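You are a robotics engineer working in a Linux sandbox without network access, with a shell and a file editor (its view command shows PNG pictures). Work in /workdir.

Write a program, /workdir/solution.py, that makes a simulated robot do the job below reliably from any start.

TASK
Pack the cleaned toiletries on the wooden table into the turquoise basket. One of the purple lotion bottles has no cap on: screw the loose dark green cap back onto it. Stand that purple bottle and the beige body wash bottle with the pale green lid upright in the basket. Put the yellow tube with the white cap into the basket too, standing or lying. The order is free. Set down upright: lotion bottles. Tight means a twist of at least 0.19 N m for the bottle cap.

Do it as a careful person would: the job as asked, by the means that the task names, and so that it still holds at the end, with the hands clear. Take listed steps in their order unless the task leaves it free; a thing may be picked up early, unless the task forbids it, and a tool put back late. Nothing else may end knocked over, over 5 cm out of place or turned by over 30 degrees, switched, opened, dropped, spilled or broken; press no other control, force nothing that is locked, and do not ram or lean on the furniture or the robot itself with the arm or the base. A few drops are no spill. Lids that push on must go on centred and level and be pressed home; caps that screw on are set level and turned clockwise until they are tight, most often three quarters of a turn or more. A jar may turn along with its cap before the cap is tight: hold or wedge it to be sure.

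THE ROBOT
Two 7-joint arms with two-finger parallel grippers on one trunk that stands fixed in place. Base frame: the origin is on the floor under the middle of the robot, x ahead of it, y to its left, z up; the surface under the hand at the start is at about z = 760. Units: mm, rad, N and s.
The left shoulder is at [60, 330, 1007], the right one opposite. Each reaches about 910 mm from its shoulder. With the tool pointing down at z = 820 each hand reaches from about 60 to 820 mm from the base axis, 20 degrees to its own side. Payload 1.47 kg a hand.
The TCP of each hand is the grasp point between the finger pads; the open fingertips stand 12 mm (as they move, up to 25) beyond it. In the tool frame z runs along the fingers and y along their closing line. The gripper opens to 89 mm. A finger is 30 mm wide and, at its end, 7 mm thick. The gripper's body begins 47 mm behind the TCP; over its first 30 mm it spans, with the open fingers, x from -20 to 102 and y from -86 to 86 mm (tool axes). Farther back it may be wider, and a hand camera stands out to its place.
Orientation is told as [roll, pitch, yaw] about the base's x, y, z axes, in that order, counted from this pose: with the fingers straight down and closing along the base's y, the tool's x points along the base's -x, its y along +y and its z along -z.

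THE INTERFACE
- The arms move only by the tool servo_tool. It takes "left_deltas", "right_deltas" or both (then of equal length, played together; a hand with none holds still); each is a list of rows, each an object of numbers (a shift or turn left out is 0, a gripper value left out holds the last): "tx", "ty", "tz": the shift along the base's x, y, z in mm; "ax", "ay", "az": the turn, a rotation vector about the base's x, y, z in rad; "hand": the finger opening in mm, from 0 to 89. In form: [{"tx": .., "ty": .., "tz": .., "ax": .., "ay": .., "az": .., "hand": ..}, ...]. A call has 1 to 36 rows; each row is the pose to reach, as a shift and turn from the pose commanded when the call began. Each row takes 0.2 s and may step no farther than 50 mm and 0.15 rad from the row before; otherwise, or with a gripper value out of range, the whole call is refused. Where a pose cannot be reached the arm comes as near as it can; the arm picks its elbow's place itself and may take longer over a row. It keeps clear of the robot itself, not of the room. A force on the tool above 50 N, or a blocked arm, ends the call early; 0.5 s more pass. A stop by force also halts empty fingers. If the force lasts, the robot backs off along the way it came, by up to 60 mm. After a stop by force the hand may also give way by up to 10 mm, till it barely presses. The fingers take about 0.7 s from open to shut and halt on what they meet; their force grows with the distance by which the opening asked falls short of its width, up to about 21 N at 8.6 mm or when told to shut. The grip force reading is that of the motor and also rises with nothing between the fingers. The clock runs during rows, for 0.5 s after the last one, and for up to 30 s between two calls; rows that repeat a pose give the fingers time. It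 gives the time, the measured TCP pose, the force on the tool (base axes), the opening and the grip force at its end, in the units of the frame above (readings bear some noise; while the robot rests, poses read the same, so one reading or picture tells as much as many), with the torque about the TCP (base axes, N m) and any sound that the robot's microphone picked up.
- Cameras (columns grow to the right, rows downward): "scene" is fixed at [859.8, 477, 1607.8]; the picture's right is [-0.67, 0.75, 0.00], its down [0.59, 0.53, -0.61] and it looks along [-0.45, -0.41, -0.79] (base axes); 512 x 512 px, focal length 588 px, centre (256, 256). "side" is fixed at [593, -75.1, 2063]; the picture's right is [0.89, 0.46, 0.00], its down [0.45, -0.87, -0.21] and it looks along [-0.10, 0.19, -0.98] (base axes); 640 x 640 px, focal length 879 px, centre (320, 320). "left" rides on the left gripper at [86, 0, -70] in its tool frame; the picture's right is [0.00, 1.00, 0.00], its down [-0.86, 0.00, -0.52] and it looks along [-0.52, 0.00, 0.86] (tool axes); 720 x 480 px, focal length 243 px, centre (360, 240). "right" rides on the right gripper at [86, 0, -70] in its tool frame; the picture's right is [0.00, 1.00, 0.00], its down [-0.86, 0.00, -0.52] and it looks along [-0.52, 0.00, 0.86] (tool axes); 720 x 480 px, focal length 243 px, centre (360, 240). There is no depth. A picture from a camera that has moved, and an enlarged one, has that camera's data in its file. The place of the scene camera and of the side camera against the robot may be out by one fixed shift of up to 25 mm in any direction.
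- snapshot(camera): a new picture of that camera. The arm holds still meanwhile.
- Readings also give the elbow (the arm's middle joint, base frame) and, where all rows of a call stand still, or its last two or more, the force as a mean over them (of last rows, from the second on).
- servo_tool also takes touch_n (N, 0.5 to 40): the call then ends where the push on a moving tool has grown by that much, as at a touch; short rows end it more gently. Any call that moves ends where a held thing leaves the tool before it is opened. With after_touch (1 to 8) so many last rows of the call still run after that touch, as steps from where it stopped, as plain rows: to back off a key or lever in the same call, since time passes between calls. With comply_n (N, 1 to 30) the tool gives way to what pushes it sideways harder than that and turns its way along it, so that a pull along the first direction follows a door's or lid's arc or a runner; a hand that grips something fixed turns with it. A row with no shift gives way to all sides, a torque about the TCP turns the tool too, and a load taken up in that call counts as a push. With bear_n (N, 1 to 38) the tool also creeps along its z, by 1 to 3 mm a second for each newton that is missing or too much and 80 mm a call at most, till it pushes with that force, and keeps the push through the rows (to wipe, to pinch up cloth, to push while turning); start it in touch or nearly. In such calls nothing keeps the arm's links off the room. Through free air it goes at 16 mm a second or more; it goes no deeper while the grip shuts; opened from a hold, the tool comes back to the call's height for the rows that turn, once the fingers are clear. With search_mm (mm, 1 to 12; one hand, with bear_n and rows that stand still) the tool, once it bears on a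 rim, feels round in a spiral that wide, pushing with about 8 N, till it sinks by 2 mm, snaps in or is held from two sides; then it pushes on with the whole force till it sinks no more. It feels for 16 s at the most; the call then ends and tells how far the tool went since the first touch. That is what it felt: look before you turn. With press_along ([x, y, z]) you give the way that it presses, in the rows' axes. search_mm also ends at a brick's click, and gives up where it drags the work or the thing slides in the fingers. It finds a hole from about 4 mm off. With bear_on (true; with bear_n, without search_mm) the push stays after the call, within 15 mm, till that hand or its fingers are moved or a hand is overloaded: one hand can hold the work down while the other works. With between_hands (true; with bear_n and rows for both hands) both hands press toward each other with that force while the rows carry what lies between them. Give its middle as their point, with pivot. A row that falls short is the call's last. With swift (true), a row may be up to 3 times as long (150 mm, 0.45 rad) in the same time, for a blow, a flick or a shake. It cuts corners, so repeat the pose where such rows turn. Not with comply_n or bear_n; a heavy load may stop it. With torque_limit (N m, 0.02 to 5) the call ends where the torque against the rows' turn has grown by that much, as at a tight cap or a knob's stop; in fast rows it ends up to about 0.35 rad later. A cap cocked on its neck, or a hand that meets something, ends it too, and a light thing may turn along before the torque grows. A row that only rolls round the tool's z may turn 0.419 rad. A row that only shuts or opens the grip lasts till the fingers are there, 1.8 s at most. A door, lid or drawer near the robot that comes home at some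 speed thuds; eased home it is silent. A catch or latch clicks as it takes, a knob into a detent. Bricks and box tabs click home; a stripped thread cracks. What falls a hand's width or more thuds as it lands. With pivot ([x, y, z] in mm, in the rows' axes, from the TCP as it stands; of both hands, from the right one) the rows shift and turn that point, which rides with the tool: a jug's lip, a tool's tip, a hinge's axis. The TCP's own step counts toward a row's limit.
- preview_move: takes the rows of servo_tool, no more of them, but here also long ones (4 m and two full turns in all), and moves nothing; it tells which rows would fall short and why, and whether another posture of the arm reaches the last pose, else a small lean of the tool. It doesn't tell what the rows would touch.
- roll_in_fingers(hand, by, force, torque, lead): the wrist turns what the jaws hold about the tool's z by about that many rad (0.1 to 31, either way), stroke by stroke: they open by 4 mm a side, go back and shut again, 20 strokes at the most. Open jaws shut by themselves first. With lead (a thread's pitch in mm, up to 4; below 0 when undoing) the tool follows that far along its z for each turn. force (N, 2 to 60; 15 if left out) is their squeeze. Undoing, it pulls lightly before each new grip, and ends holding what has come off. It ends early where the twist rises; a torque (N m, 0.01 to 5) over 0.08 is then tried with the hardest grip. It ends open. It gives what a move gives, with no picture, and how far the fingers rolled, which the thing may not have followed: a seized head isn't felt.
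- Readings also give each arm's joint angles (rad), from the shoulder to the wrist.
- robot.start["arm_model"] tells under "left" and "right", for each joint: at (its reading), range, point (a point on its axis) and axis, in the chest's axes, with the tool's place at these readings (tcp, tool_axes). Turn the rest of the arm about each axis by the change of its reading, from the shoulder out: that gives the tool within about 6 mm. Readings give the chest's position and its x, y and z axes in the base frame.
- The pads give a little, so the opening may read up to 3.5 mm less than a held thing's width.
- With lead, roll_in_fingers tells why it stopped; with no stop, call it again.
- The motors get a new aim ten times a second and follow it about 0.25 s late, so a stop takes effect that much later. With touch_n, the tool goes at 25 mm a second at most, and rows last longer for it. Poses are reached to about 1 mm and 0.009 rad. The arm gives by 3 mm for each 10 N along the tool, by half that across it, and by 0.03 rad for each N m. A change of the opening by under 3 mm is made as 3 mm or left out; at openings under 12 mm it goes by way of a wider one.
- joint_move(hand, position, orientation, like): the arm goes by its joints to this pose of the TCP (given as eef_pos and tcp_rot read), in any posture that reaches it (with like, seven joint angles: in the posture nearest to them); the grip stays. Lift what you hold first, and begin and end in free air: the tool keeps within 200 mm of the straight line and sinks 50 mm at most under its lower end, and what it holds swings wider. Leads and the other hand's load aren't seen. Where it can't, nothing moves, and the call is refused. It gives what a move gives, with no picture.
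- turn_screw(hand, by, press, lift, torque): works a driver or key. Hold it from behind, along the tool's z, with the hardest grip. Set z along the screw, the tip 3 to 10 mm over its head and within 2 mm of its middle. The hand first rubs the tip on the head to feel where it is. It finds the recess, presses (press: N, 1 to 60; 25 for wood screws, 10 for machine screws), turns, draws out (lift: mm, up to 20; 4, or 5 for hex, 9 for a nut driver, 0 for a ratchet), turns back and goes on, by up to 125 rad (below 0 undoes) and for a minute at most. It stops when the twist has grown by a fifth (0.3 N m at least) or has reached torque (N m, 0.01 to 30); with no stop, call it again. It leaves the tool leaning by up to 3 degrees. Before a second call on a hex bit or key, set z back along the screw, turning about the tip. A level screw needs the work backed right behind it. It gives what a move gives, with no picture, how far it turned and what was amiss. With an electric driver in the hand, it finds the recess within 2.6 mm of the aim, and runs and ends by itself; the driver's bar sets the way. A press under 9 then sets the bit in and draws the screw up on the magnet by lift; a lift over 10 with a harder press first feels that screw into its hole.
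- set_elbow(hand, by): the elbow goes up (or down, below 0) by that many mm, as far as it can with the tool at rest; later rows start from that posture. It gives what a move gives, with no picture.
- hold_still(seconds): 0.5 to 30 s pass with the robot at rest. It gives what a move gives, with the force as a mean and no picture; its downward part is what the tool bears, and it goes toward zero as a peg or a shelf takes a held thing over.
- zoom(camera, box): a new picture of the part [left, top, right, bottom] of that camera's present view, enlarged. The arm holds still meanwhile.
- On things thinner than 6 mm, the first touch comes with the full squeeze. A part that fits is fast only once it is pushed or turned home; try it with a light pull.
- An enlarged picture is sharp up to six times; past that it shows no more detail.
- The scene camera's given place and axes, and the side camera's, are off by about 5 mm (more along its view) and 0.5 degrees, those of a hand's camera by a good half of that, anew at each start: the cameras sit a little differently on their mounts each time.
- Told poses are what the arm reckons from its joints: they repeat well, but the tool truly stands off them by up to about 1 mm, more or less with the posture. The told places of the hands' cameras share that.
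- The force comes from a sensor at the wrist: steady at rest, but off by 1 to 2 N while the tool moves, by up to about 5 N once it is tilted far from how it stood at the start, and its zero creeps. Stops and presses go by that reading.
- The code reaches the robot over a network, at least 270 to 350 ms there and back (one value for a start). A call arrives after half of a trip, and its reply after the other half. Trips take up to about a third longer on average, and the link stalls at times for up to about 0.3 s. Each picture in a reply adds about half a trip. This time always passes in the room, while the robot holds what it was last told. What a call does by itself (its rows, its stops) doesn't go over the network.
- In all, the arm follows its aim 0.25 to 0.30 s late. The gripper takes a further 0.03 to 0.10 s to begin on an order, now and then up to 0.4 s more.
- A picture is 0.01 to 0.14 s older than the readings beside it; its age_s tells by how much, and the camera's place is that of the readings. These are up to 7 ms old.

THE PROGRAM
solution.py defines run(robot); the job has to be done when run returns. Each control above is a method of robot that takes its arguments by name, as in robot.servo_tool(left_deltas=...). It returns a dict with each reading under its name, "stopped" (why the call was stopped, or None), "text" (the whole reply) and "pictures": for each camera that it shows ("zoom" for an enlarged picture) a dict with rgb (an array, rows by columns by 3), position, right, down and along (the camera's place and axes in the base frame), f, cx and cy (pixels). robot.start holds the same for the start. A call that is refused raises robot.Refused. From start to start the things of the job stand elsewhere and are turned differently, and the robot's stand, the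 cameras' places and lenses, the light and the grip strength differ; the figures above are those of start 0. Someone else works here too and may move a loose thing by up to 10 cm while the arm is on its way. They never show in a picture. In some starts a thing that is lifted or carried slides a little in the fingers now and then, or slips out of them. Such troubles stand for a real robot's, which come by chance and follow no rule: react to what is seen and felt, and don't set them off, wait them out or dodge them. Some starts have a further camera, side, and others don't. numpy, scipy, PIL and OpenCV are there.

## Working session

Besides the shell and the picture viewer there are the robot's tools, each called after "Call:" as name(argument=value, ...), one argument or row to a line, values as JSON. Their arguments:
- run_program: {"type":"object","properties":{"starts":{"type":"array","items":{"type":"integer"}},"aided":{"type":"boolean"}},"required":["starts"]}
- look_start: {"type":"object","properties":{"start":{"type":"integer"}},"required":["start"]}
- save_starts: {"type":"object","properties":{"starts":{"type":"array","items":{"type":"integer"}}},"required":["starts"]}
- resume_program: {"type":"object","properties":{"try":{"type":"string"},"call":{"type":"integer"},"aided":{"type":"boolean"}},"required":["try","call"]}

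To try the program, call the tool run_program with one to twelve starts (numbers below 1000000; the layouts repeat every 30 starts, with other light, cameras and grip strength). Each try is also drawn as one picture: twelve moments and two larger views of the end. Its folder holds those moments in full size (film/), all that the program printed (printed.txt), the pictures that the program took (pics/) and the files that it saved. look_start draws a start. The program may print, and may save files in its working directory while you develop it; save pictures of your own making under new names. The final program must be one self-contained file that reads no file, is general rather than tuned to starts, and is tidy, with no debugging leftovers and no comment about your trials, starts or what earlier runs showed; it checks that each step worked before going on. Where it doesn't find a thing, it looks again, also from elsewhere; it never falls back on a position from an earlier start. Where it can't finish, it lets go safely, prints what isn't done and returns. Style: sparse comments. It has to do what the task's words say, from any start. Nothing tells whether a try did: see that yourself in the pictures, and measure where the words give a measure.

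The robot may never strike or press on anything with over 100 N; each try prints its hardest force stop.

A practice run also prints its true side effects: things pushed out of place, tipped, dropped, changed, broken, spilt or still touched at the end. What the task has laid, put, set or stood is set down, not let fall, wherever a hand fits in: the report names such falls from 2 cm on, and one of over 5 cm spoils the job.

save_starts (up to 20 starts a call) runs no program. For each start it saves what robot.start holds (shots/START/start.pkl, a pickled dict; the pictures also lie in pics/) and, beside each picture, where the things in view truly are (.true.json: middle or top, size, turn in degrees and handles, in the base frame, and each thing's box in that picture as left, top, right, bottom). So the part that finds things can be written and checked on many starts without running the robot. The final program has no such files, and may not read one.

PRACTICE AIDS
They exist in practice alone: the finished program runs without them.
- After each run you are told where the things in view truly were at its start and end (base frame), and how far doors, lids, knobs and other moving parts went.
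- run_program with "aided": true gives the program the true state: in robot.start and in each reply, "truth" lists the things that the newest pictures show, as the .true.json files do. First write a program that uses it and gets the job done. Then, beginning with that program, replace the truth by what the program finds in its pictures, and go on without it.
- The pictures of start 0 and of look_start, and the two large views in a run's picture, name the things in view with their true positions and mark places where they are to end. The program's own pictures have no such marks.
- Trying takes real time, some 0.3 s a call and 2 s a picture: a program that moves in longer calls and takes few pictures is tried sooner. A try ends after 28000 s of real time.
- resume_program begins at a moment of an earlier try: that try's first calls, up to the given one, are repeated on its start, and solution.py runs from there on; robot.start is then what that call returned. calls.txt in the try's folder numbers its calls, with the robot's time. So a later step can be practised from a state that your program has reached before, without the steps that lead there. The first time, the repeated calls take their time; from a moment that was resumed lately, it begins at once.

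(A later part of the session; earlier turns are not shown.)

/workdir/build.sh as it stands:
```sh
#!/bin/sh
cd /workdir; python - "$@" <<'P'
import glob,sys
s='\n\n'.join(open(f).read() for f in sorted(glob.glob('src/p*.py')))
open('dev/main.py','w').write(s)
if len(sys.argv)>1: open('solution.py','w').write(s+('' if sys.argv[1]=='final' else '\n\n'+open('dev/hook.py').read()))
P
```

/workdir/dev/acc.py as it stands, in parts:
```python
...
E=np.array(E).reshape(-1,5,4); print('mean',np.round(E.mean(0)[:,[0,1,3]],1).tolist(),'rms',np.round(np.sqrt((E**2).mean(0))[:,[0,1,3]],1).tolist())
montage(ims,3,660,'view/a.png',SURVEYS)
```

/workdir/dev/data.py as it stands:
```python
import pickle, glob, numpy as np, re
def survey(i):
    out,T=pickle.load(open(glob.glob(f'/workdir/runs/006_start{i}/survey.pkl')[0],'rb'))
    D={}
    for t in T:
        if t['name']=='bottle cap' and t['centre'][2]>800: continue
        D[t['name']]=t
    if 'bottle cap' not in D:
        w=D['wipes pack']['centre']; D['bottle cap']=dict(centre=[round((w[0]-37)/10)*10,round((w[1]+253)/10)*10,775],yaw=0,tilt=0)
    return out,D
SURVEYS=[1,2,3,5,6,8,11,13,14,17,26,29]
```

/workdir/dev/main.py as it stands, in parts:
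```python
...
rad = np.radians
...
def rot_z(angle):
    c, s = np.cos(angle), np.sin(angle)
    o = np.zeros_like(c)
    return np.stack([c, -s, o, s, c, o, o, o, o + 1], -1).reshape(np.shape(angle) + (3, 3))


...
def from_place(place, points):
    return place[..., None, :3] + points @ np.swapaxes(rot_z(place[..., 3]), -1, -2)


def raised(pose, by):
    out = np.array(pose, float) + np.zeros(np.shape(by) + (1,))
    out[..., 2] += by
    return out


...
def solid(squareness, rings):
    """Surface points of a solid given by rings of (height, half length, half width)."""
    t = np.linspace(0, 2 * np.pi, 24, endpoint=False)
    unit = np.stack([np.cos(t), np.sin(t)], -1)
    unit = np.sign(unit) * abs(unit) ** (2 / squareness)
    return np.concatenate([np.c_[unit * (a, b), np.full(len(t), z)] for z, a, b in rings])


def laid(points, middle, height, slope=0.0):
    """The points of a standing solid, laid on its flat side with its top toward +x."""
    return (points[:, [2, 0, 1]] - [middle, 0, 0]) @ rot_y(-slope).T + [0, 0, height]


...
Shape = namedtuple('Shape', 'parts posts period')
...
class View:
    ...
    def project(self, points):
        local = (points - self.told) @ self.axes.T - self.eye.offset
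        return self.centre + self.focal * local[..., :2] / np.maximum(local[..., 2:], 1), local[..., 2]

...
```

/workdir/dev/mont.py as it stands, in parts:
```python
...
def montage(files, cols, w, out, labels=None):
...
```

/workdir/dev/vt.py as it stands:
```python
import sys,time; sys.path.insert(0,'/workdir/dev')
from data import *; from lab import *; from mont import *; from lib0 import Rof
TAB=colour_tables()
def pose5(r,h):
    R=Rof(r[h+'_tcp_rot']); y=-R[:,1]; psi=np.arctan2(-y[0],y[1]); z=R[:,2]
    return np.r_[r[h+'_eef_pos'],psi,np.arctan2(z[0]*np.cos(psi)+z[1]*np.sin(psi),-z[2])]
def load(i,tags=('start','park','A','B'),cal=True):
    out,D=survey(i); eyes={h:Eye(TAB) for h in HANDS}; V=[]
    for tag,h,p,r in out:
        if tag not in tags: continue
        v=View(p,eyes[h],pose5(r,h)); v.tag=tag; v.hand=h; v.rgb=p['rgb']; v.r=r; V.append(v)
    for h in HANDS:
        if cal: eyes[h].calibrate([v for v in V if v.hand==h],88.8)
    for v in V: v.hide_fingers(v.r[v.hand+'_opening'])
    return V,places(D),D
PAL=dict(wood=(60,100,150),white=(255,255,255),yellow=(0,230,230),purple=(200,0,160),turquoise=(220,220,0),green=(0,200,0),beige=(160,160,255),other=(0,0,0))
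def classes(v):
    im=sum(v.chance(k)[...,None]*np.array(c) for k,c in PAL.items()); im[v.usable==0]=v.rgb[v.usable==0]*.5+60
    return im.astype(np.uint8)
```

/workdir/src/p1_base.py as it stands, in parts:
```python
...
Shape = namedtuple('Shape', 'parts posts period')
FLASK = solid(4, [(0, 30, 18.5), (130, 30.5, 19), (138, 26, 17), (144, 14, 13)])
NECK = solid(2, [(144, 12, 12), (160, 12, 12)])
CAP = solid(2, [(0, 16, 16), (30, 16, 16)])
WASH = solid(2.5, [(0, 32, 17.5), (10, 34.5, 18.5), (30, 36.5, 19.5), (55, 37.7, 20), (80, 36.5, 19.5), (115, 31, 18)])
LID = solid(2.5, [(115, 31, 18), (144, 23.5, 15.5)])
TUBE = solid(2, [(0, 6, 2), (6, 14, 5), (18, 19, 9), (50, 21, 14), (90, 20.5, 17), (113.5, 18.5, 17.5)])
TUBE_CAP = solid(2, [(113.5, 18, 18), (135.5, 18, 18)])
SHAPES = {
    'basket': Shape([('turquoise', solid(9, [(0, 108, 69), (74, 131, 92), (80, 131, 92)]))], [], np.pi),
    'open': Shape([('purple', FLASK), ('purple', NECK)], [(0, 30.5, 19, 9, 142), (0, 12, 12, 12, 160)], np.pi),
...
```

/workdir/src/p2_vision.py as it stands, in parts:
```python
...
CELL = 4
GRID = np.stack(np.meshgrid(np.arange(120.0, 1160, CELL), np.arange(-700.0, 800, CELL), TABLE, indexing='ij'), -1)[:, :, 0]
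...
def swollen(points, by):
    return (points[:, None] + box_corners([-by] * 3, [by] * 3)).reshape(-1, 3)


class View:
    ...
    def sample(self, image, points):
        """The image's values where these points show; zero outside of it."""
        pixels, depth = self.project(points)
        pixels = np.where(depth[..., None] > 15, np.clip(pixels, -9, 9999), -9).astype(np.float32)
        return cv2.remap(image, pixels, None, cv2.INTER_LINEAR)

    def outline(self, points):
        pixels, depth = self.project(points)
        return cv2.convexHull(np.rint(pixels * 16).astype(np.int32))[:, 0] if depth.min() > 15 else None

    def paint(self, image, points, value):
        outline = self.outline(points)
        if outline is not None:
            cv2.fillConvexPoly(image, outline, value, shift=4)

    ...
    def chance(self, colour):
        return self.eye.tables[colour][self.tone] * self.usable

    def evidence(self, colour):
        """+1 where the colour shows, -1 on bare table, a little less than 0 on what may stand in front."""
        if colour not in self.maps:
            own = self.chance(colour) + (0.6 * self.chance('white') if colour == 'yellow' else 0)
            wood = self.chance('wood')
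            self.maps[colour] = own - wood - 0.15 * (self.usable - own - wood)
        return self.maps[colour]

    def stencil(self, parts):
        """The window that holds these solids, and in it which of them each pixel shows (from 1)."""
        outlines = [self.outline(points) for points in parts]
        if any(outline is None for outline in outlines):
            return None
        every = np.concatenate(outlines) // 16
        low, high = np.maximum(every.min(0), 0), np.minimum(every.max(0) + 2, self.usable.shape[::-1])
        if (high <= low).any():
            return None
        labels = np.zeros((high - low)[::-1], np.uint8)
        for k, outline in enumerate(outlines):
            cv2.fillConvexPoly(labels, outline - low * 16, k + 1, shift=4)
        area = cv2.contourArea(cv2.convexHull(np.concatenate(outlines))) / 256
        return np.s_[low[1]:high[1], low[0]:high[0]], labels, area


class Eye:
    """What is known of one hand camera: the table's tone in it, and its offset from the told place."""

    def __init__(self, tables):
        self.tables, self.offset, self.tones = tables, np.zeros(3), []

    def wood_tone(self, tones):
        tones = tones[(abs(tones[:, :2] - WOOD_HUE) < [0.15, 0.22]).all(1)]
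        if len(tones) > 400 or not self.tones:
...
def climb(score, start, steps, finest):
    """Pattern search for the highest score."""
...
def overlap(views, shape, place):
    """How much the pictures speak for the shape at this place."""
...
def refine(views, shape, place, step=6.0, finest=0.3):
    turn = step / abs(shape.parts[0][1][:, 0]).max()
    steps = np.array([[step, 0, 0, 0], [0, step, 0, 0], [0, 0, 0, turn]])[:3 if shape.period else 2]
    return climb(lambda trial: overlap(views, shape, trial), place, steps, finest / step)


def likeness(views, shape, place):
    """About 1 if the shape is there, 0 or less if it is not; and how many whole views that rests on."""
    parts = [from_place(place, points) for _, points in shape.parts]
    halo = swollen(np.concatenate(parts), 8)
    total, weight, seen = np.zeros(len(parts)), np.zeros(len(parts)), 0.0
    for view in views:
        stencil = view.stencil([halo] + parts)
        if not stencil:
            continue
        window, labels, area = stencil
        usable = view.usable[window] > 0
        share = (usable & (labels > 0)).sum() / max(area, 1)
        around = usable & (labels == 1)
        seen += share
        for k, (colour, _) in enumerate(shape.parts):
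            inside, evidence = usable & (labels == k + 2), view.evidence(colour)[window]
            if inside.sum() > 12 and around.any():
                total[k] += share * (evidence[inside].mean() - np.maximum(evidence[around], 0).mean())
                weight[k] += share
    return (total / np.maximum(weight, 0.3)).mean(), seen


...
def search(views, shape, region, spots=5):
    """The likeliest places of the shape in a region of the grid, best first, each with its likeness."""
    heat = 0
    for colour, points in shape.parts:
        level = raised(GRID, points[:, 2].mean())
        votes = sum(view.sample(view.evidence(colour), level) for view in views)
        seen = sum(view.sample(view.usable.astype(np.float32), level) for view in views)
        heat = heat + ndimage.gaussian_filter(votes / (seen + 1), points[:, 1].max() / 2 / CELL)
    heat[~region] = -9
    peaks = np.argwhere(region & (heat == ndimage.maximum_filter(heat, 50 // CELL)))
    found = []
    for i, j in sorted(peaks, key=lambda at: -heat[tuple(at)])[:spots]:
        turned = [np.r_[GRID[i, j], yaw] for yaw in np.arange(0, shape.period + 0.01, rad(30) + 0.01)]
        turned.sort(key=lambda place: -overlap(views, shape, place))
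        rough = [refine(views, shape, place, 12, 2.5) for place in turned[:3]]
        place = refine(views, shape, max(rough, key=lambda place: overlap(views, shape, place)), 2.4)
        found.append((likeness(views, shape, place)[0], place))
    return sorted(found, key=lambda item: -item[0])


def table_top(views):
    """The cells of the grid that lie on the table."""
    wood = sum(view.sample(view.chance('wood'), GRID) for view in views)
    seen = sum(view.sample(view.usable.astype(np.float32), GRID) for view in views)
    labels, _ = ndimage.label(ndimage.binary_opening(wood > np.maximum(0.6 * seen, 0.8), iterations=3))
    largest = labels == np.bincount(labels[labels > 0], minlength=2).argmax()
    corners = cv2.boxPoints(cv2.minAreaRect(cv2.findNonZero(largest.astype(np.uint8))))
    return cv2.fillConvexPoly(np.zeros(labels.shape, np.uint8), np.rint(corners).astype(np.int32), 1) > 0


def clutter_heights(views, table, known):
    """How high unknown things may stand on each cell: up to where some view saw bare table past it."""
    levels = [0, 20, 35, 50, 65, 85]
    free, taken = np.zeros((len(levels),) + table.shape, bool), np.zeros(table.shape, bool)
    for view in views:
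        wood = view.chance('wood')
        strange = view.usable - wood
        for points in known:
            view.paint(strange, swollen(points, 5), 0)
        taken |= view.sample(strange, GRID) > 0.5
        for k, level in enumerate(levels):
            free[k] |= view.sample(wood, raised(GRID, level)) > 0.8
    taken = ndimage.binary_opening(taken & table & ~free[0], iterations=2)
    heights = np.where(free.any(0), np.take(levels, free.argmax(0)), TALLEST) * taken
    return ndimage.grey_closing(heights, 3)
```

View /workdir/view/a.png

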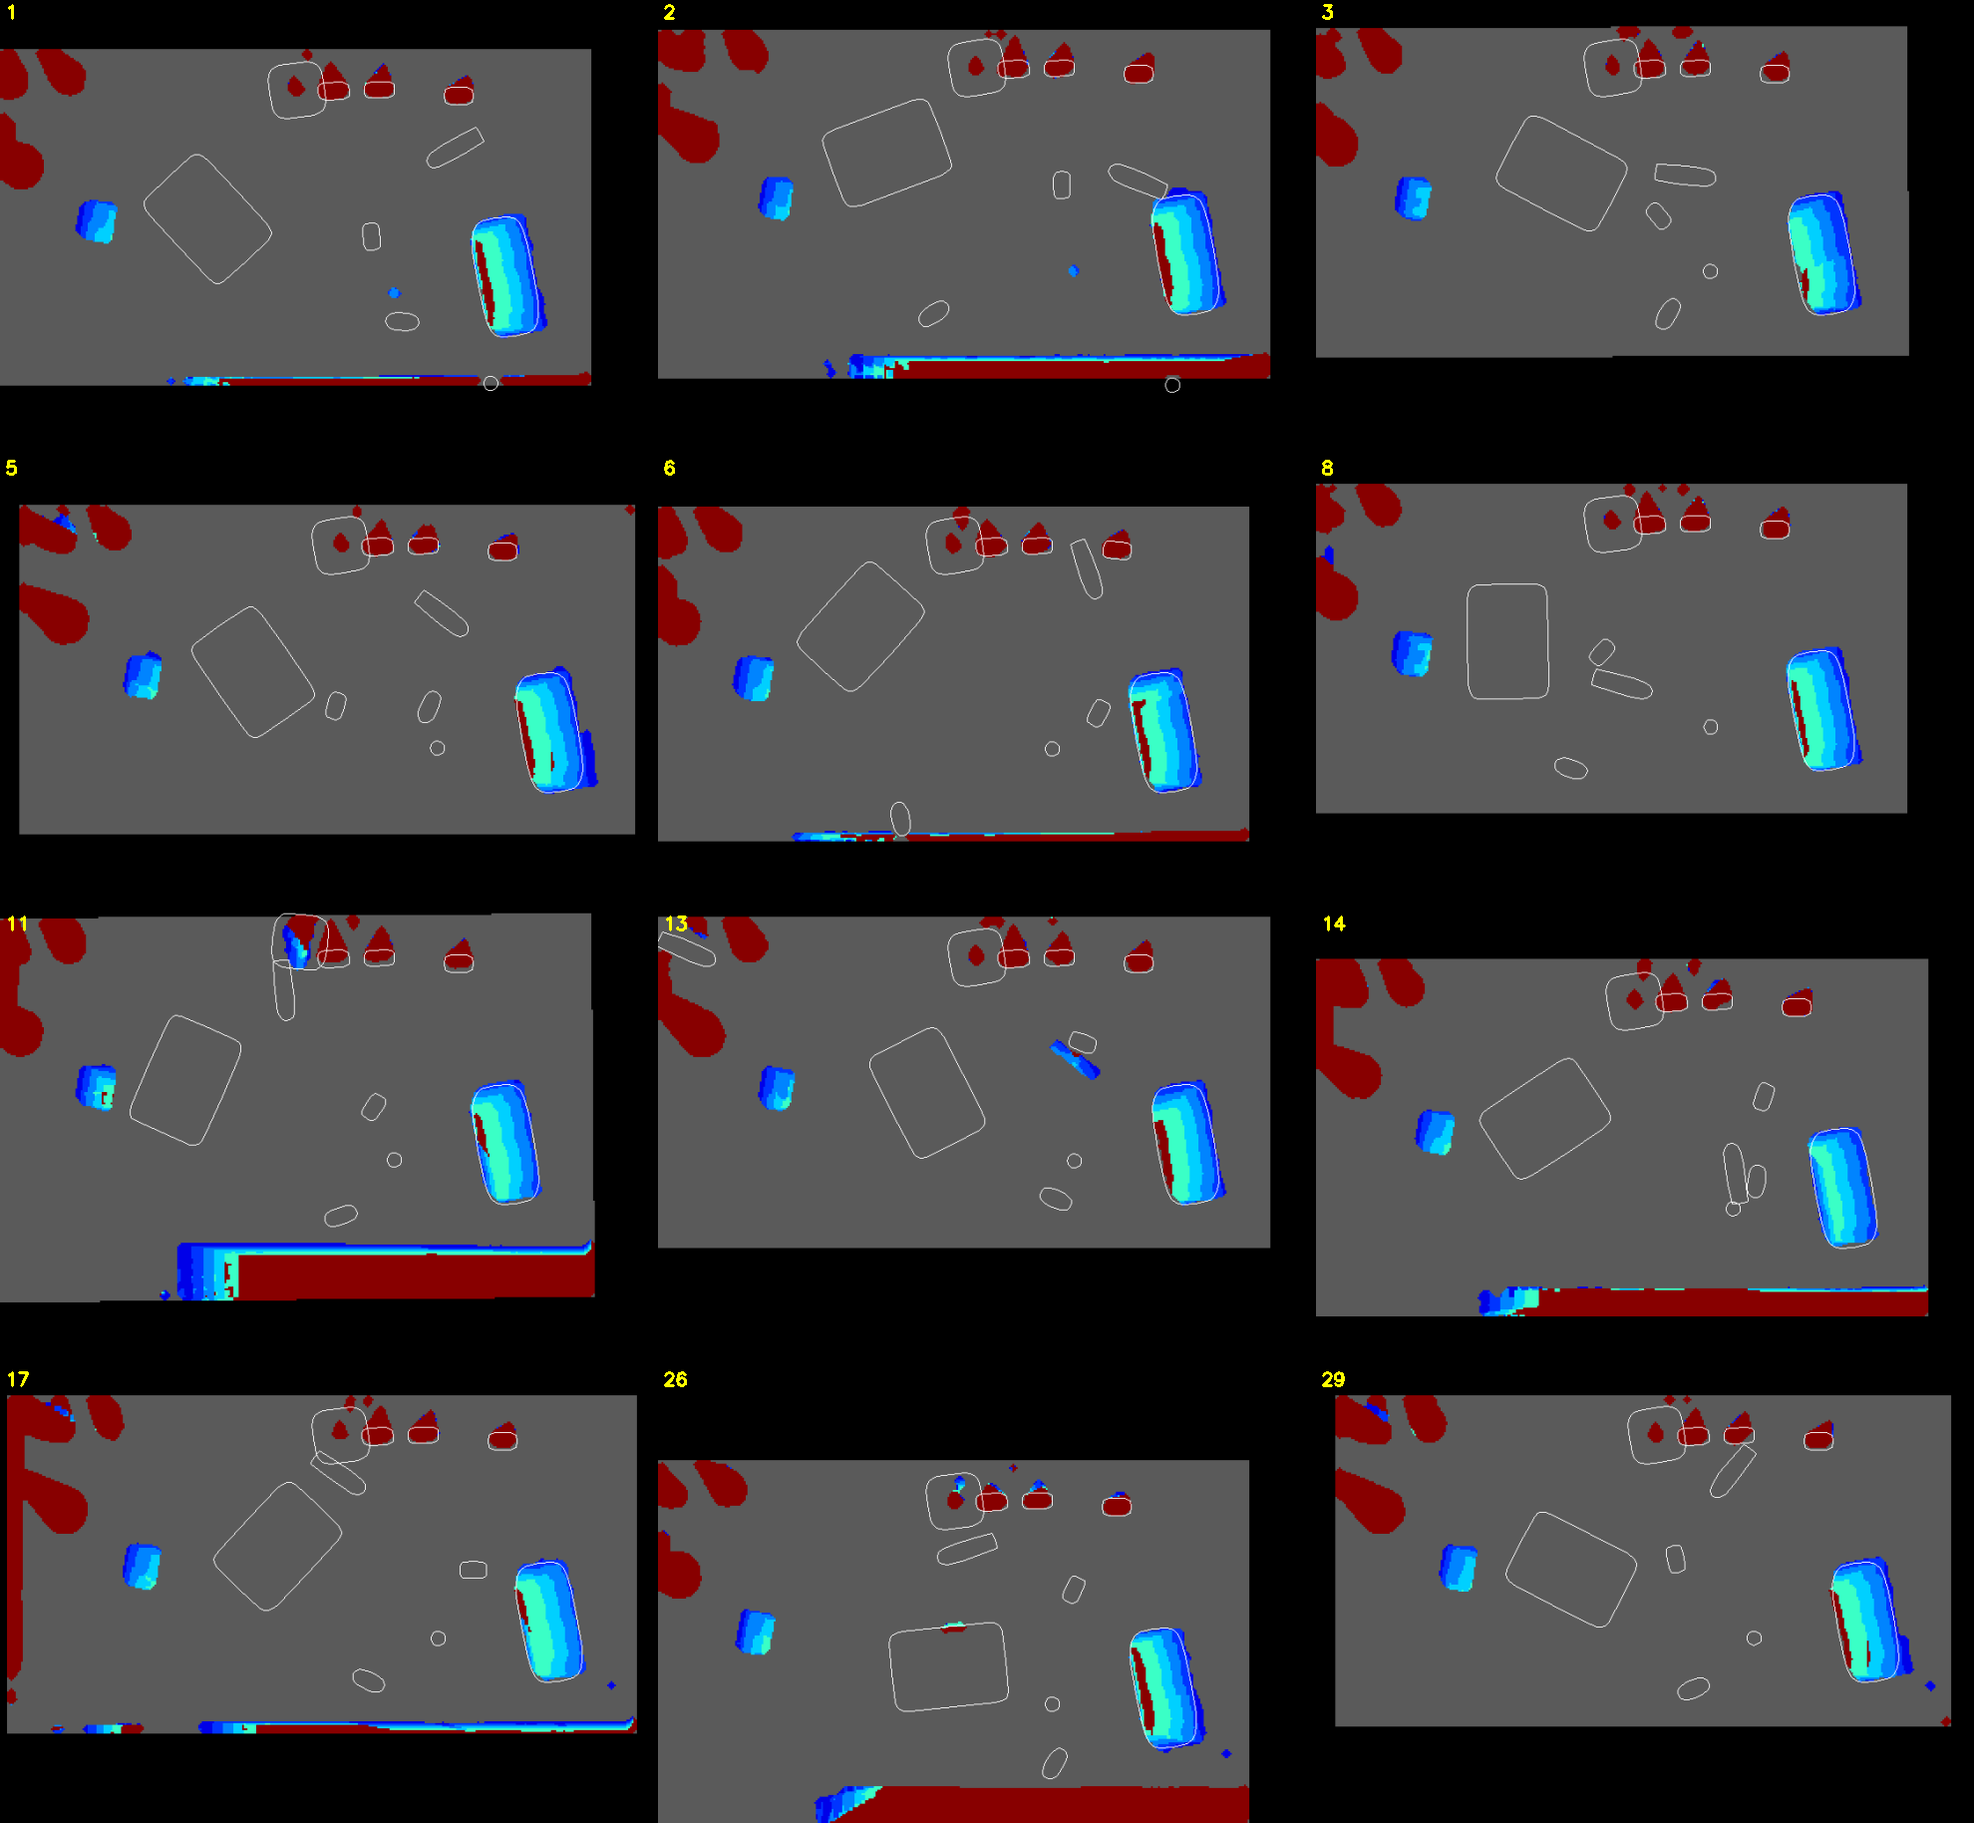

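```bash
cd /workdir; python - <<'E'
s=open('src/p2_vision.py').read()
a=s.index('def table_top'); b=s.index('def clutter_heights')
s=s[:a]+'''def table_top(views):
    """The cells of the grid that lie on the table: the rectangle that holds the most bare wood."""
    wood = sum(view.sample(view.chance('wood'), GRID) for view in views)
    seen = sum(view.sample(view.usable.astype(np.float32), GRID) for view in views)
    gain = (wood - 0.35 * seen) / (seen + 1)

    def inside(sides):
        x, y = np.moveaxis((GRID - [650, 0, 0]) @ rot_z(sides[4]), -1, 0)[:2]
        return (x > sides[0]) & (x < sides[1]) & (y > sides[2]) & (y < sides[3])

    steps = np.diag([96, 96, 96, 96, 0.03])
    return inside(climb(lambda sides: gain.sum(where=inside(sides)), np.array([-200, 200, -300, 300, 0]), steps, 0.03))


'''+s[b:]
s=s.replace('''            wood = self.chance('wood')
            self.maps[colour] = own - wood - 0.15 * (self.usable - own - wood)
''','''            own, wood = (cv2.GaussianBlur(part, (0, 0), 1.3) for part in (own, self.chance('wood')))
            rest = 0.25 * (1 - own - wood)
            self.maps[colour] = self.usable * (own - wood - 0.15 * rest) / (own + wood + rest)
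''')
a=s.index('    heat = 0\n'); b=s.index('    heat[~region]')
s=s[:a]+'''    colour, points = shape.parts[0]
    heat = 0
    for height in np.percentile(points[:, 2], [25, 50, 75]):
        level = raised(GRID, height)
        votes = sum(view.sample(view.evidence(colour), level) for view in views)
        heat = heat + votes / (1 + sum(view.sample(view.usable.astype(np.float32), level) for view in views))
    heat = ndimage.gaussian_filter(heat, points[:, 1].max() / 2 / CELL)
'''+s[b:]
s=s.replace('''        turned = [np.r_[GRID[i, j], yaw] for yaw in np.arange(0, shape.period + 0.01, rad(30) + 0.01)]
        turned.sort(key=lambda place: -overlap(views, shape, place))
        rough = [refine(views, shape, place, 12, 2.5) for place in turned[:3]]
''','''        yaws = np.arange(0, shape.period + 0.01, rad(46))
        rough = [refine(views, shape, np.r_[GRID[i, j], yaw], 12, 5) for yaw in yaws]
''')
s=s.replace("spots=5","spots=4")
s=s.replace("ndimage.binary_opening(taken & table & ~free[0], iterations=2)","ndimage.binary_opening(taken & ndimage.binary_erosion(table, iterations=3) & ~free[0], iterations=2)")
s=s.replace("levels = [0, 20, 35, 50, 65, 85]","levels = [0, 20, 35, 50, 65, 85, 110]")
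open('src/p2_vision.py','w').write(s)
E
./build.sh; cat > dev/shapefit.py <<'E'
import sys; sys.path.insert(0,'/workdir/dev')
from vt import *
DS=[]
for i in (1,3,5,6,8,17,26,29):
    V,P,D=load(i,('A','B','tube','cap'))
    for v in V: v.rgb=None; v.brightness=None
    DS.append((V,P))
def mk(k,x):
    if k=='open': return Shape([('purple',solid(x[0],[(0,x[1],x[2]),(x[3],x[4],x[5]),(138,x[6],x[7]),(144,14,13)])),('purple',solid(2,[(144,x[8],x[8]),(160,x[8],x[8])]))],[],np.pi)
    if k=='wash': return Shape([('beige',solid(x[0],[(0,x[1],x[2]),(25,x[3],x[4]),(55,x[5],x[6]),(85,x[7],x[8]),(x[9],x[10],x[11])])),('green',solid(x[0],[(x[9],x[10],x[11]),(x[12],x[13],x[14])]))],[],np.pi)
    if k=='tube': return Shape([('yellow',laid(solid(2,[(x[0],x[1],2),(8,x[2],x[3]),(20,x[4],x[5]),(50,x[6],x[7]),(90,x[8],x[9]),(x[10],x[11],x[11])]),62.5,14,rad(5))),('white',laid(solid(2,[(x[10],x[11],x[11]),(x[12],x[11],x[11])]),62.5,14,rad(5)))],[],2*np.pi)
    if k=='basket': return Shape([('turquoise',solid(x[0],[(0,x[1],x[2]),(x[3],x[4],x[5]),(x[6],x[4],x[5])]))],[],np.pi)
    if k=='cap': return Shape([('green',solid(2,[(0,x[0],x[0]),(x[1],x[2],x[2])]))],[],0)
X=dict(open=[4,30,18.5,130,30.5,19,26,17,12],wash=[2.5,32,17.5,36,19.5,37.7,20,36,19.5,115,31,18,144,23.5,15.5],tube=[0,6,15,5,19,9,21,14,20.5,17,113.5,18,135.5],basket=[9,108,69,74,131,92,80],cap=[16,30,16])
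for k in sys.argv[1:]:
    x=np.array(X[k],float)
    for v in [v for V,P in DS for v in V]: v.maps={}
    Q=[P[k].copy() for V,P in DS]
    for it in range(2):
        f=lambda x:sum(overlap(V,mk(k,x),q) for (V,P),q in zip(DS,Q))
        x=climb(f,x,np.eye(len(x)),.25)
    E=np.array([refine(V,mk(k,x),P[k],3)-P[k] for V,P in DS]); E[:,3]*=57.3
    print(k,x.tolist(),'rms',np.round(np.sqrt((E**2).mean(0)),1))
E
(python dev/shapefit.py open wash cap > /tmp/o1 &  python dev/shapefit.py tube basket > /tmp/o2; wait); cat /tmp/o1 /tmp/o2
```

```text
open [3.0, 29.25, 18.5, 131.25, 30.0, 19.0, 27.0, 19.0, 11.25] rms [0.7 1.  0.  2.8]
wash [2.5, 28.5, 15.0, 34.5, 19.75, 35.2, 18.5, 34.5, 18.0, 115.0, 31.25, 17.75, 143.75, 23.0, 15.5] rms [1.5 1.1 0.  8.2]
cap [14.5, 28.25, 15.0] rms [0.6 0.7 0.  0. ]
tube [0.5, 7.25, 15.25, 8.25, 19.0, 10.0, 21.0, 14.0, 20.5, 7.5, 133.0, 15.0, 134.25] rms [1.5 6.2 0.  1. ]
basket [8.0, 107.25, 68.0, 68.0, 131.5, 92.5, 76.0] rms [1.3 1.1 0.  0.3]
```

```bash
cd /workdir; python - <<'E'
s=open('src/p1_base.py').read()
s=s.replace("FLASK = solid(4, [(0, 30, 18.5), (130, 30.5, 19), (138, 26, 17), (144, 14, 13)])","FLASK = solid(3.2, [(0, 29.5, 18.5), (131, 30.5, 19), (138, 27, 18.5), (144, 14, 13)])")
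s=s.replace("WASH = solid(2.5, [(0, 32, 17.5), (10, 34.5, 18.5), (30, 36.5, 19.5), (55, 37.7, 20), (80, 36.5, 19.5), (115, 31, 18)])","WASH = solid(2.4, [(0, 31, 16.5), (25, 35.5, 19.5), (55, 37, 19.5), (85, 35.5, 18.5), (115, 31, 18)])")
s=s.replace("LID = solid(2.5,","LID = solid(2.4,")
s=s.replace("[(0, 6, 2), (6, 14, 5), (18, 19, 9),","[(0, 7, 2), (8, 15, 7), (20, 19, 10),")
s=s.replace("solid(9, [(0, 108, 69), (74, 131, 92), (80, 131, 92)])","solid(8, [(0, 107, 68), (72, 131, 92), (79, 131, 92)])")
open('src/p1_base.py','w').write(s)
E
./build.sh; rm -f view/a.png; sed -i 's/montage(ims,3,660/montage(ims,4,480/' dev/acc.py; python dev/acc.py
```

```text
1 |ba 0.89/0.15 -0.2 -1.8 -0.6|op 0.70/0.00  0.0  0.0  4.3|wa 0.46/0.06  2.7 -1.0  2.3|tu 0.60/0.12  1.0 -0.6 -0.1|ca 0.48/0.23 -0.8 -0.6 -0.0 4.7
2 |ba 0.91/0.18 -0.3 -1.2  0.4|op 0.66/0.00 -0.6  1.4  1.7|wa 0.61/0.06  0.2 -1.0 -1.4|tu 0.61/0.26 -1.6 -1.2 -1.2|ca 0.49/0.28  0.0  0.8  0.0 4.5
3 |ba 0.86/0.10  1.6 -1.4 -0.3|op 0.65/-9.00  0.8  2.0  1.3|wa 0.78/0.24  1.3  1.0 -3.3|tu 0.53/0.19  0.5  1.7 -179.0|ca 0.40/0.19 -0.3  0.0 -0.0 4.5
5 |ba 0.87/0.23  0.1 -2.0 -0.3|op 0.69/0.00  0.4 -1.0 -5.4|wa 0.71/0.08  0.7 -0.8 -0.7|tu 0.55/0.33 -2.8  1.0 -1.4|ca 0.42/0.16  0.8  0.0 -0.0 4.4
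6 |ba 0.91/0.09 -1.2  0.4  0.0|op 0.63/0.00  0.8  0.6  1.1|wa 0.74/-0.03 -2.5 -0.4  7.1|tu 0.56/0.12  1.4  2.8  0.6|ca 0.46/0.31 -0.4  0.0 -0.0 4.8
8 |ba 0.83/0.10  2.2 -1.0  0.2|op 0.67/-9.00  0.4 -0.2  1.2|wa 0.59/-0.03  2.0  0.3  2.6|tu 0.64/0.26  1.8  0.7  0.7|ca 0.44/0.11  0.0 -0.9 -0.0 5.0
11 |ba 0.88/0.24  2.2 -1.4 -0.3|op 0.67/-9.00  2.6 -0.2 -1.4|wa 0.67/-0.05  2.4  0.9 -4.2|tu 0.40/0.17  5.0  0.1 -0.9|ca 0.49/0.29  3.5  0.0 -0.0 4.9
13 |ba 0.91/0.22  0.1 -0.6 -0.9|op 0.66/0.00  1.8 -0.5 -0.1|wa 0.75/0.05  1.0 -0.4  0.4|tu 0.63/0.28  0.7  0.0  0.7|ca 0.53/0.12 -0.8 -0.8 -0.0 4.7
14 |ba 0.89/0.15  0.2 -0.2 -0.8|op 0.61/0.00 -0.8  0.0 -1.5|wa 0.65/0.07  0.4  1.0 -3.2|tu 0.52/0.22 -3.6  1.7  1.8|ca 0.55/0.18 -9.1 -2.0  0.0 4.8
17 |ba 0.88/0.14  1.1 -1.5  0.1|op 0.73/-9.00  1.3 -0.5 -0.0|wa 0.61/0.09  1.8  0.3  5.7|tu 0.44/0.30  1.2  2.0 -0.9|ca 0.45/0.24  1.2 -1.2 -0.0 4.6
26 |ba 0.89/0.07 -0.4 -1.3 -0.0|op 0.68/-0.04 -0.7  0.2  4.5|wa 0.72/0.15 -0.6  0.9  0.3|tu 0.63/0.16 -0.8 -1.8 -1.1|ca 0.47/0.23  0.1  0.0 -0.0 4.8
29 |ba 0.92/0.28 -0.7 -0.4 -0.6|op 0.74/-9.00 -0.8  1.4  3.5|wa 0.66/0.06  0.7 -0.1 -1.0|tu 0.55/0.30  2.3 -0.3  0.3|ca 0.51/-0.02  0.9 -0.3 -0.0 4.8
mean [[0.4, -1.0, -0.2], [0.4, 0.3, 0.8], [0.8, 0.1, 0.4], [0.4, 0.5, -15.1], [-0.4, -0.4, -0.0]] rms [[1.1, 1.2, 0.5], [1.1, 0.9, 2.8], [1.6, 0.8, 3.4], [2.3, 1.4, 51.7], [2.9, 0.8, 0.0]]
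```

View /workdir/view/a.png

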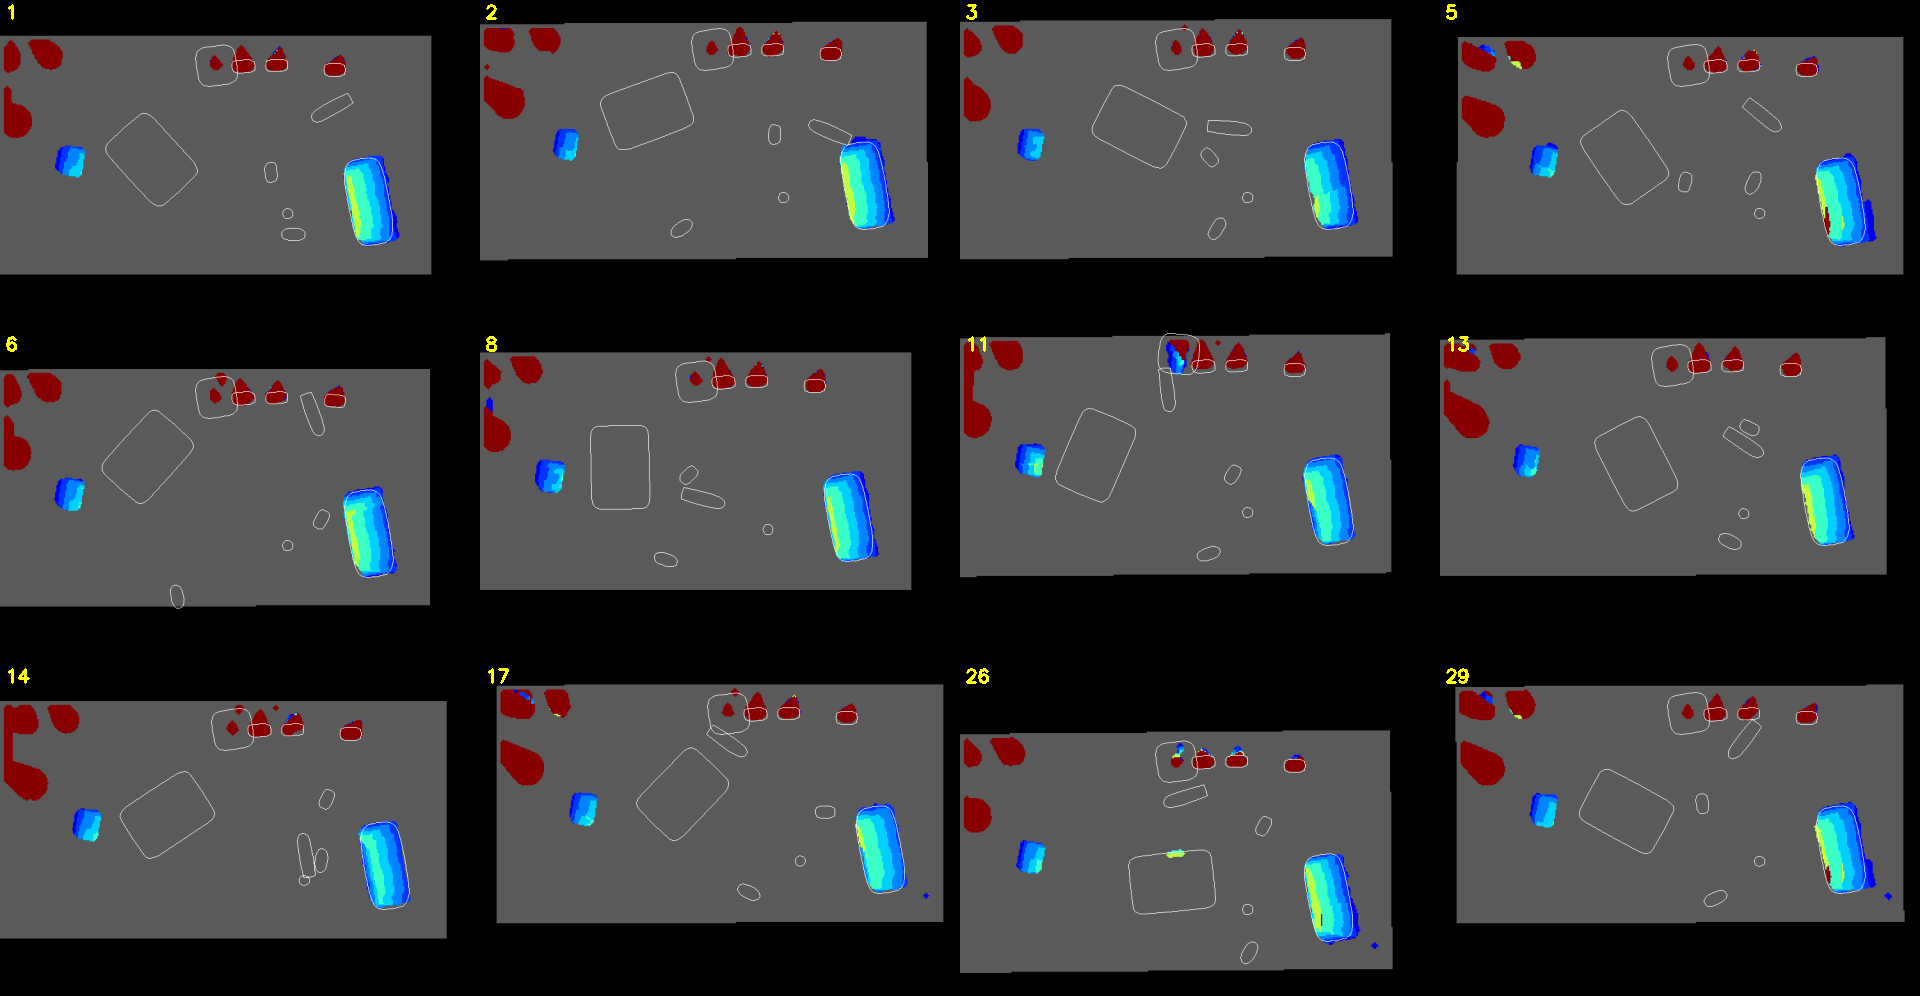

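```bash
cd /workdir; cat >> dev/vt.py <<'E'
def crop(v,shape,pl,size=220,cls=False,pad=1.4):
    P=[from_place(pl,p) for _,p in shape.parts]; uv,z=v.project(np.concatenate(P))
    if z.min()<15: return None
    c=(uv.min(0)+uv.max(0))/2; r=max(25,np.ptp(uv,axis=0).max()/2*pad)
    if not(0<c[0]<720 and 0<c[1]<480): return None
    k=size/2/r; M=np.array([[k,0,size/2-k*c[0]],[0,k,size/2-k*c[1]]])
    im=cv2.warpAffine(classes(v) if cls else v.rgb[...,::-1].copy(),M,(size,size),flags=cv2.INTER_CUBIC)
    for p in P: cv2.polylines(im,[cv2.convexHull(((v.project(p)[0]*k+M[:,2])*16).astype(np.int32))],True,(0,0,255),1,16,4)
    return im
E
cat > /tmp/t.py <<'E'
import sys; sys.path.insert(0,'dev')
from vt import *
ims=[]
for i,k in ((3,'tube'),(14,'cap'),(11,'tube')):
    V,P,D=load(i); V=[v for v in V if crop(v,SHAPES[k],P[k]) is not None]
    for cls in(0,1):
        row=[crop(v,SHAPES[k],P[k],cls=cls) for v in V][:8]; ims+=row+[row[0]*0]*(8-len(row))
montage(ims,8,220,'view/a.png')
E
rm -f view/a.png; python /tmp/t.py
```

```text
(no output)
```

View /workdir/view/a.png

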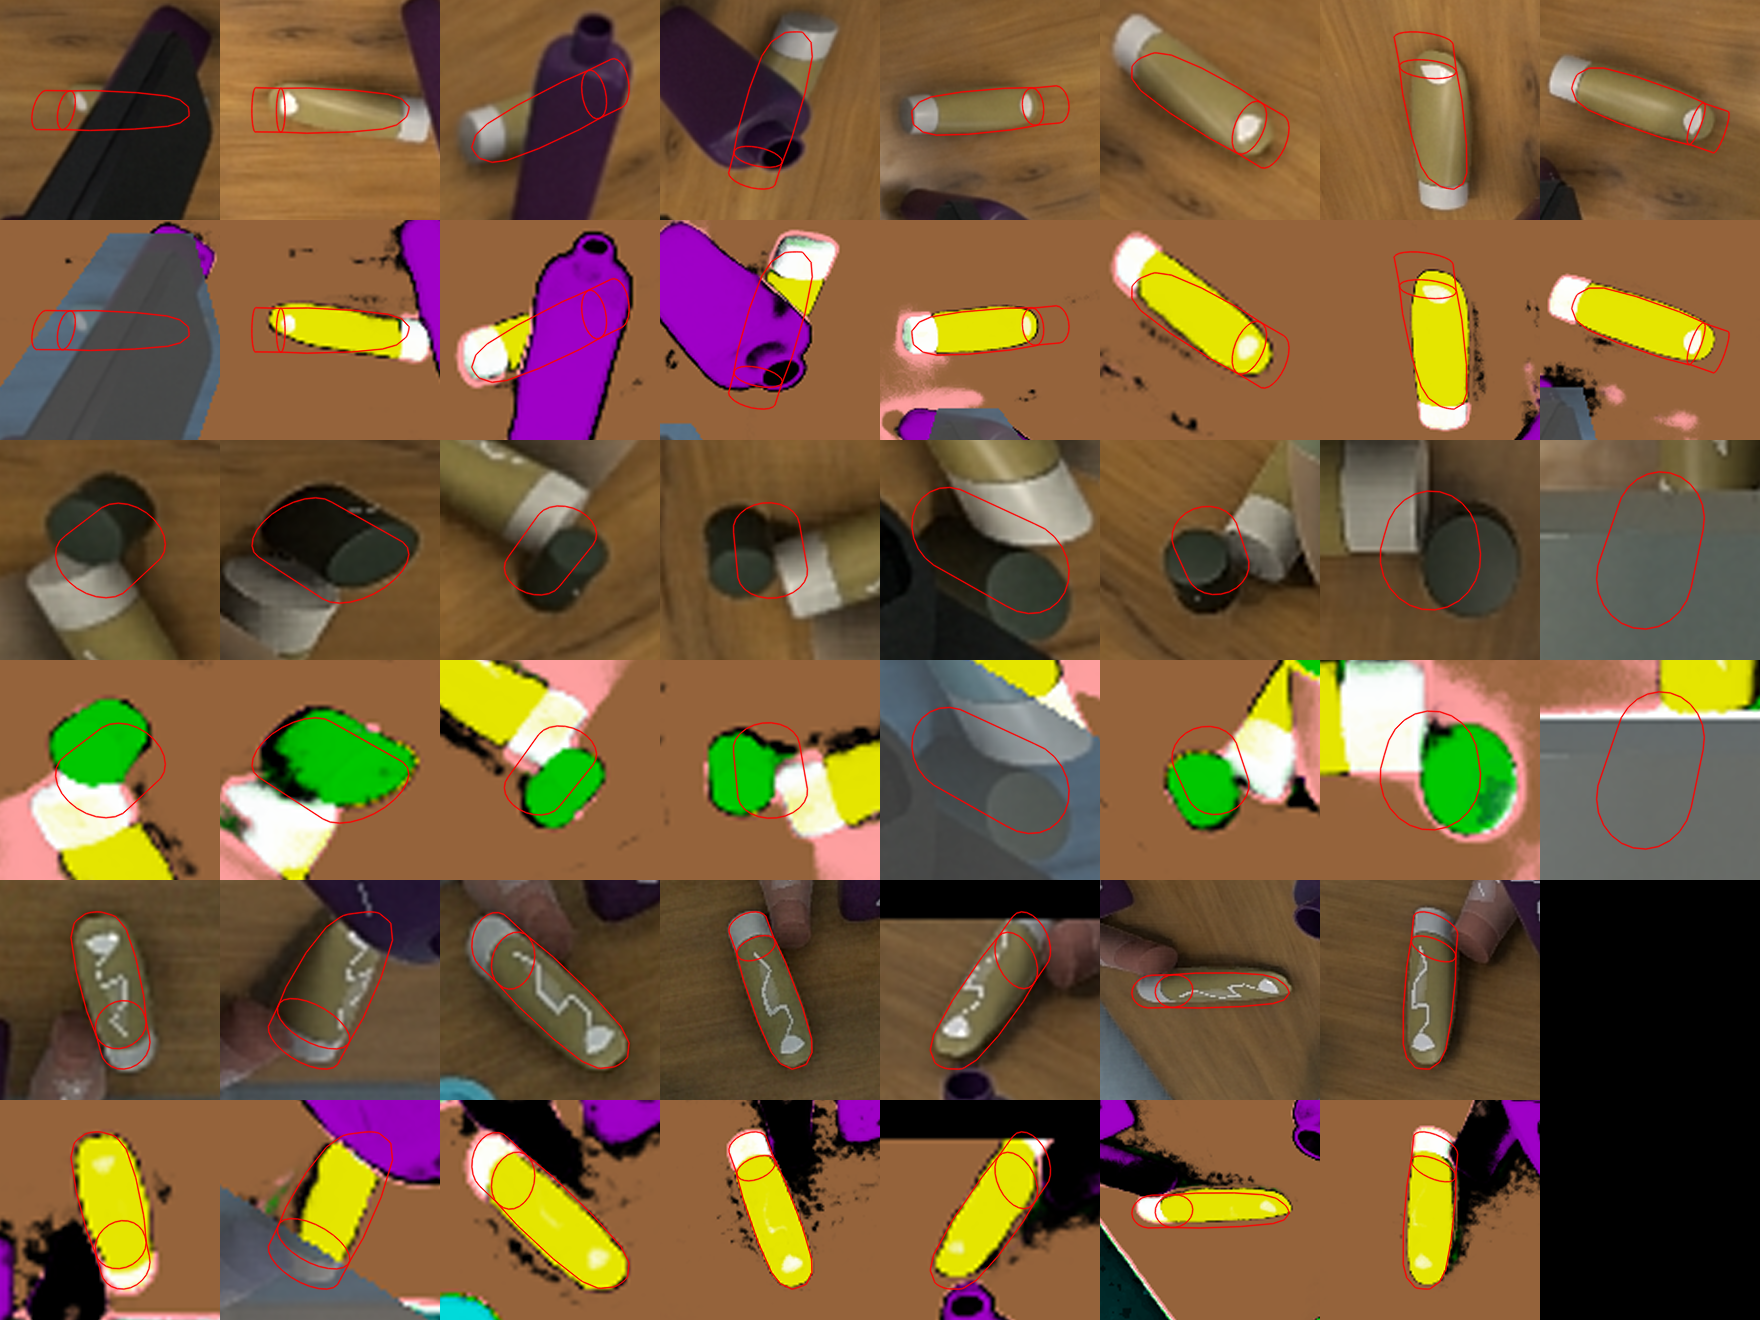

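```bash
cd /workdir; python - <<'E'
s=open('src/p2_vision.py').read()
a=s.index('    def stencil'); b=s.index('class Eye')
s=s[:a]+'''    def stencil(self, parts, halo=()):
        """The window that holds these solids, which of them each pixel shows (from 1), and their full area."""
        outlines = [self.outline(points) for points in (*parts, *halo)]
        if any(outline is None for outline in outlines):
            return None
        every = np.concatenate(outlines)
        low, high = np.maximum(every.min(0) // 16, 0), np.minimum(every.max(0) // 16 + 2, self.usable.shape[::-1])
        if (high <= low).any():
            return None
        labels = np.zeros((high - low)[::-1], np.uint8)
        distance = [np.linalg.norm(points.mean(0) - self.told) for points in parts] + [np.inf] * len(halo)
        for k in np.argsort(distance)[::-1]:
            cv2.fillConvexPoly(labels, outlines[k] - low * 16, int(k) + 1, shift=4)
        return np.s_[low[1]:high[1], low[0]:high[0]], labels, cv2.contourArea(outlines[-1]) / 256


'''+s[b:]
s=s.replace("view.stencil([halo] + parts)","view.stencil(parts, [halo])").replace("around = usable & (labels == 1)","around = usable & (labels > len(parts))").replace("usable & (labels == k + 2)","usable & (labels == k + 1)")
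s=s.replace('''        for points in known:
            view.paint(strange, swollen(points, 5), 0)
''','''        for points in known:
            view.paint(strange, swollen(points, 5), 0)
''')
s=s.replace('''    taken = ndimage.binary_opening(taken & ndimage.binary_erosion(table, iterations=3) & ~free[0], iterations=2)
''','''    region = ndimage.binary_erosion(table, iterations=3) & ~footprints(known)
    taken = ndimage.binary_opening(taken & region & ~free[0], iterations=2)
''')
s=s.replace('''def clutter_heights''','''def footprints(solids):
    covered = np.zeros(GRID.shape[:2], np.uint8)
    for points in solids:
        cv2.fillConvexPoly(covered, cv2.convexHull(np.rint((points - GRID[0, 0])[:, 1::-1] / CELL).astype(np.int32)), 1)
    return covered > 0


def clutter_heights''')
open('src/p2_vision.py','w').write(s)
E
./build.sh; python dev/acc.py | cut -c1-170
```

```text
1 |ba 0.89/0.15 -0.2 -1.8 -0.6|op 0.70/0.00  0.0  0.0  4.3|wa 0.46/0.06  2.7 -1.0  2.3|tu 0.69/0.10  1.0 -0.6 -0.1|ca 0.48/0.23 -0.8 -0.6 -0.0 5.2
2 |ba 0.91/0.18 -0.3 -1.2  0.4|op 0.66/0.00 -0.6  1.4  1.7|wa 0.61/0.06  0.2 -1.0 -1.4|tu 0.70/0.26 -1.0  0.6  0.4|ca 0.49/0.28  0.0  0.8  0.0 5.2
3 |ba 0.86/0.10  1.6 -1.4 -0.3|op 0.65/-9.00  0.8  2.0  1.3|wa 0.78/0.24  1.3  1.0 -3.3|tu 0.59/0.21  0.5 -0.4 179.4|ca 0.40/0.19 -0.3  0.0 -0.0 5.5
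5 |ba 0.87/0.23  0.1 -2.0 -0.3|op 0.69/0.00  0.4 -1.0 -5.4|wa 0.71/0.08  0.7 -0.8 -0.7|tu 0.58/0.35 -3.4 -0.2 -1.8|ca 0.42/0.16  0.8  0.0 -0.0 5.2
6 |ba 0.91/0.09 -1.2  0.4  0.0|op 0.63/0.00  0.8  0.6  1.1|wa 0.74/-0.03 -2.5 -0.4  7.1|tu 0.66/0.13 -1.0  2.2  0.3|ca 0.46/0.31 -0.4  0.0 -0.0 5.7
8 |ba 0.83/0.10  2.2 -1.0  0.2|op 0.67/-9.00  0.4 -0.2  1.2|wa 0.59/-0.03  2.0  0.3  2.6|tu 0.71/0.27  1.5 -0.8  0.4|ca 0.44/0.11  0.0 -0.9 -0.0 5.8
11 |ba 0.88/0.24  2.2 -1.4 -0.3|op 0.67/-9.00  2.6 -0.2 -1.4|wa 0.67/-0.05  2.4  0.9 -4.2|tu 0.57/0.17  3.5 -0.2 -0.5|ca 0.49/0.29  3.5  0.0 -0.0 5.6
13 |ba 0.91/0.22  0.1 -0.6 -0.9|op 0.66/0.00  1.8 -0.5 -0.1|wa 0.75/0.05  1.0 -0.4  0.4|tu 0.70/0.28 -0.2 -0.9  0.2|ca 0.53/0.12 -0.8 -0.8 -0.0 5.3
14 |ba 0.89/0.15  0.2 -0.2 -0.8|op 0.61/0.00 -0.8  0.0 -1.5|wa 0.65/0.07  0.4  1.0 -3.2|tu 0.55/0.22 -1.5  1.7  1.5|ca 0.55/0.18 -9.1 -2.0  0.0 5.7
17 |ba 0.88/0.14  1.1 -1.5  0.1|op 0.73/-9.00  1.3 -0.5 -0.0|wa 0.61/0.09  1.8  0.3  5.7|tu 0.51/0.30  0.0  0.8 -2.5|ca 0.45/0.24  1.2 -1.2 -0.0 5.7
26 |ba 0.89/0.07 -0.4 -1.3 -0.0|op 0.68/-0.04 -0.7  0.2  4.5|wa 0.72/0.15 -0.6  0.9  0.3|tu 0.69/0.16 -1.4 -1.5 -0.6|ca 0.47/0.23  0.1  0.0 -0.0 6.0
29 |ba 0.92/0.28 -0.7 -0.4 -0.6|op 0.74/-9.00 -0.8  1.4  3.5|wa 0.66/0.06  0.7 -0.1 -1.0|tu 0.73/0.34 -0.1  1.2  0.3|ca 0.51/-0.02  0.9 -0.3 -0.0 6.0
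mean [[0.4, -1.0, -0.2], [0.4, 0.3, 0.8], [0.8, 0.1, 0.4], [-0.2, 0.2, 14.7], [-0.4, -0.4, -0.0]] rms [[1.1, 1.2, 0.5], [1.1, 0.9, 2.8], [1.6, 0.8, 3.4], [1.7, 1.1, 51.8]
```

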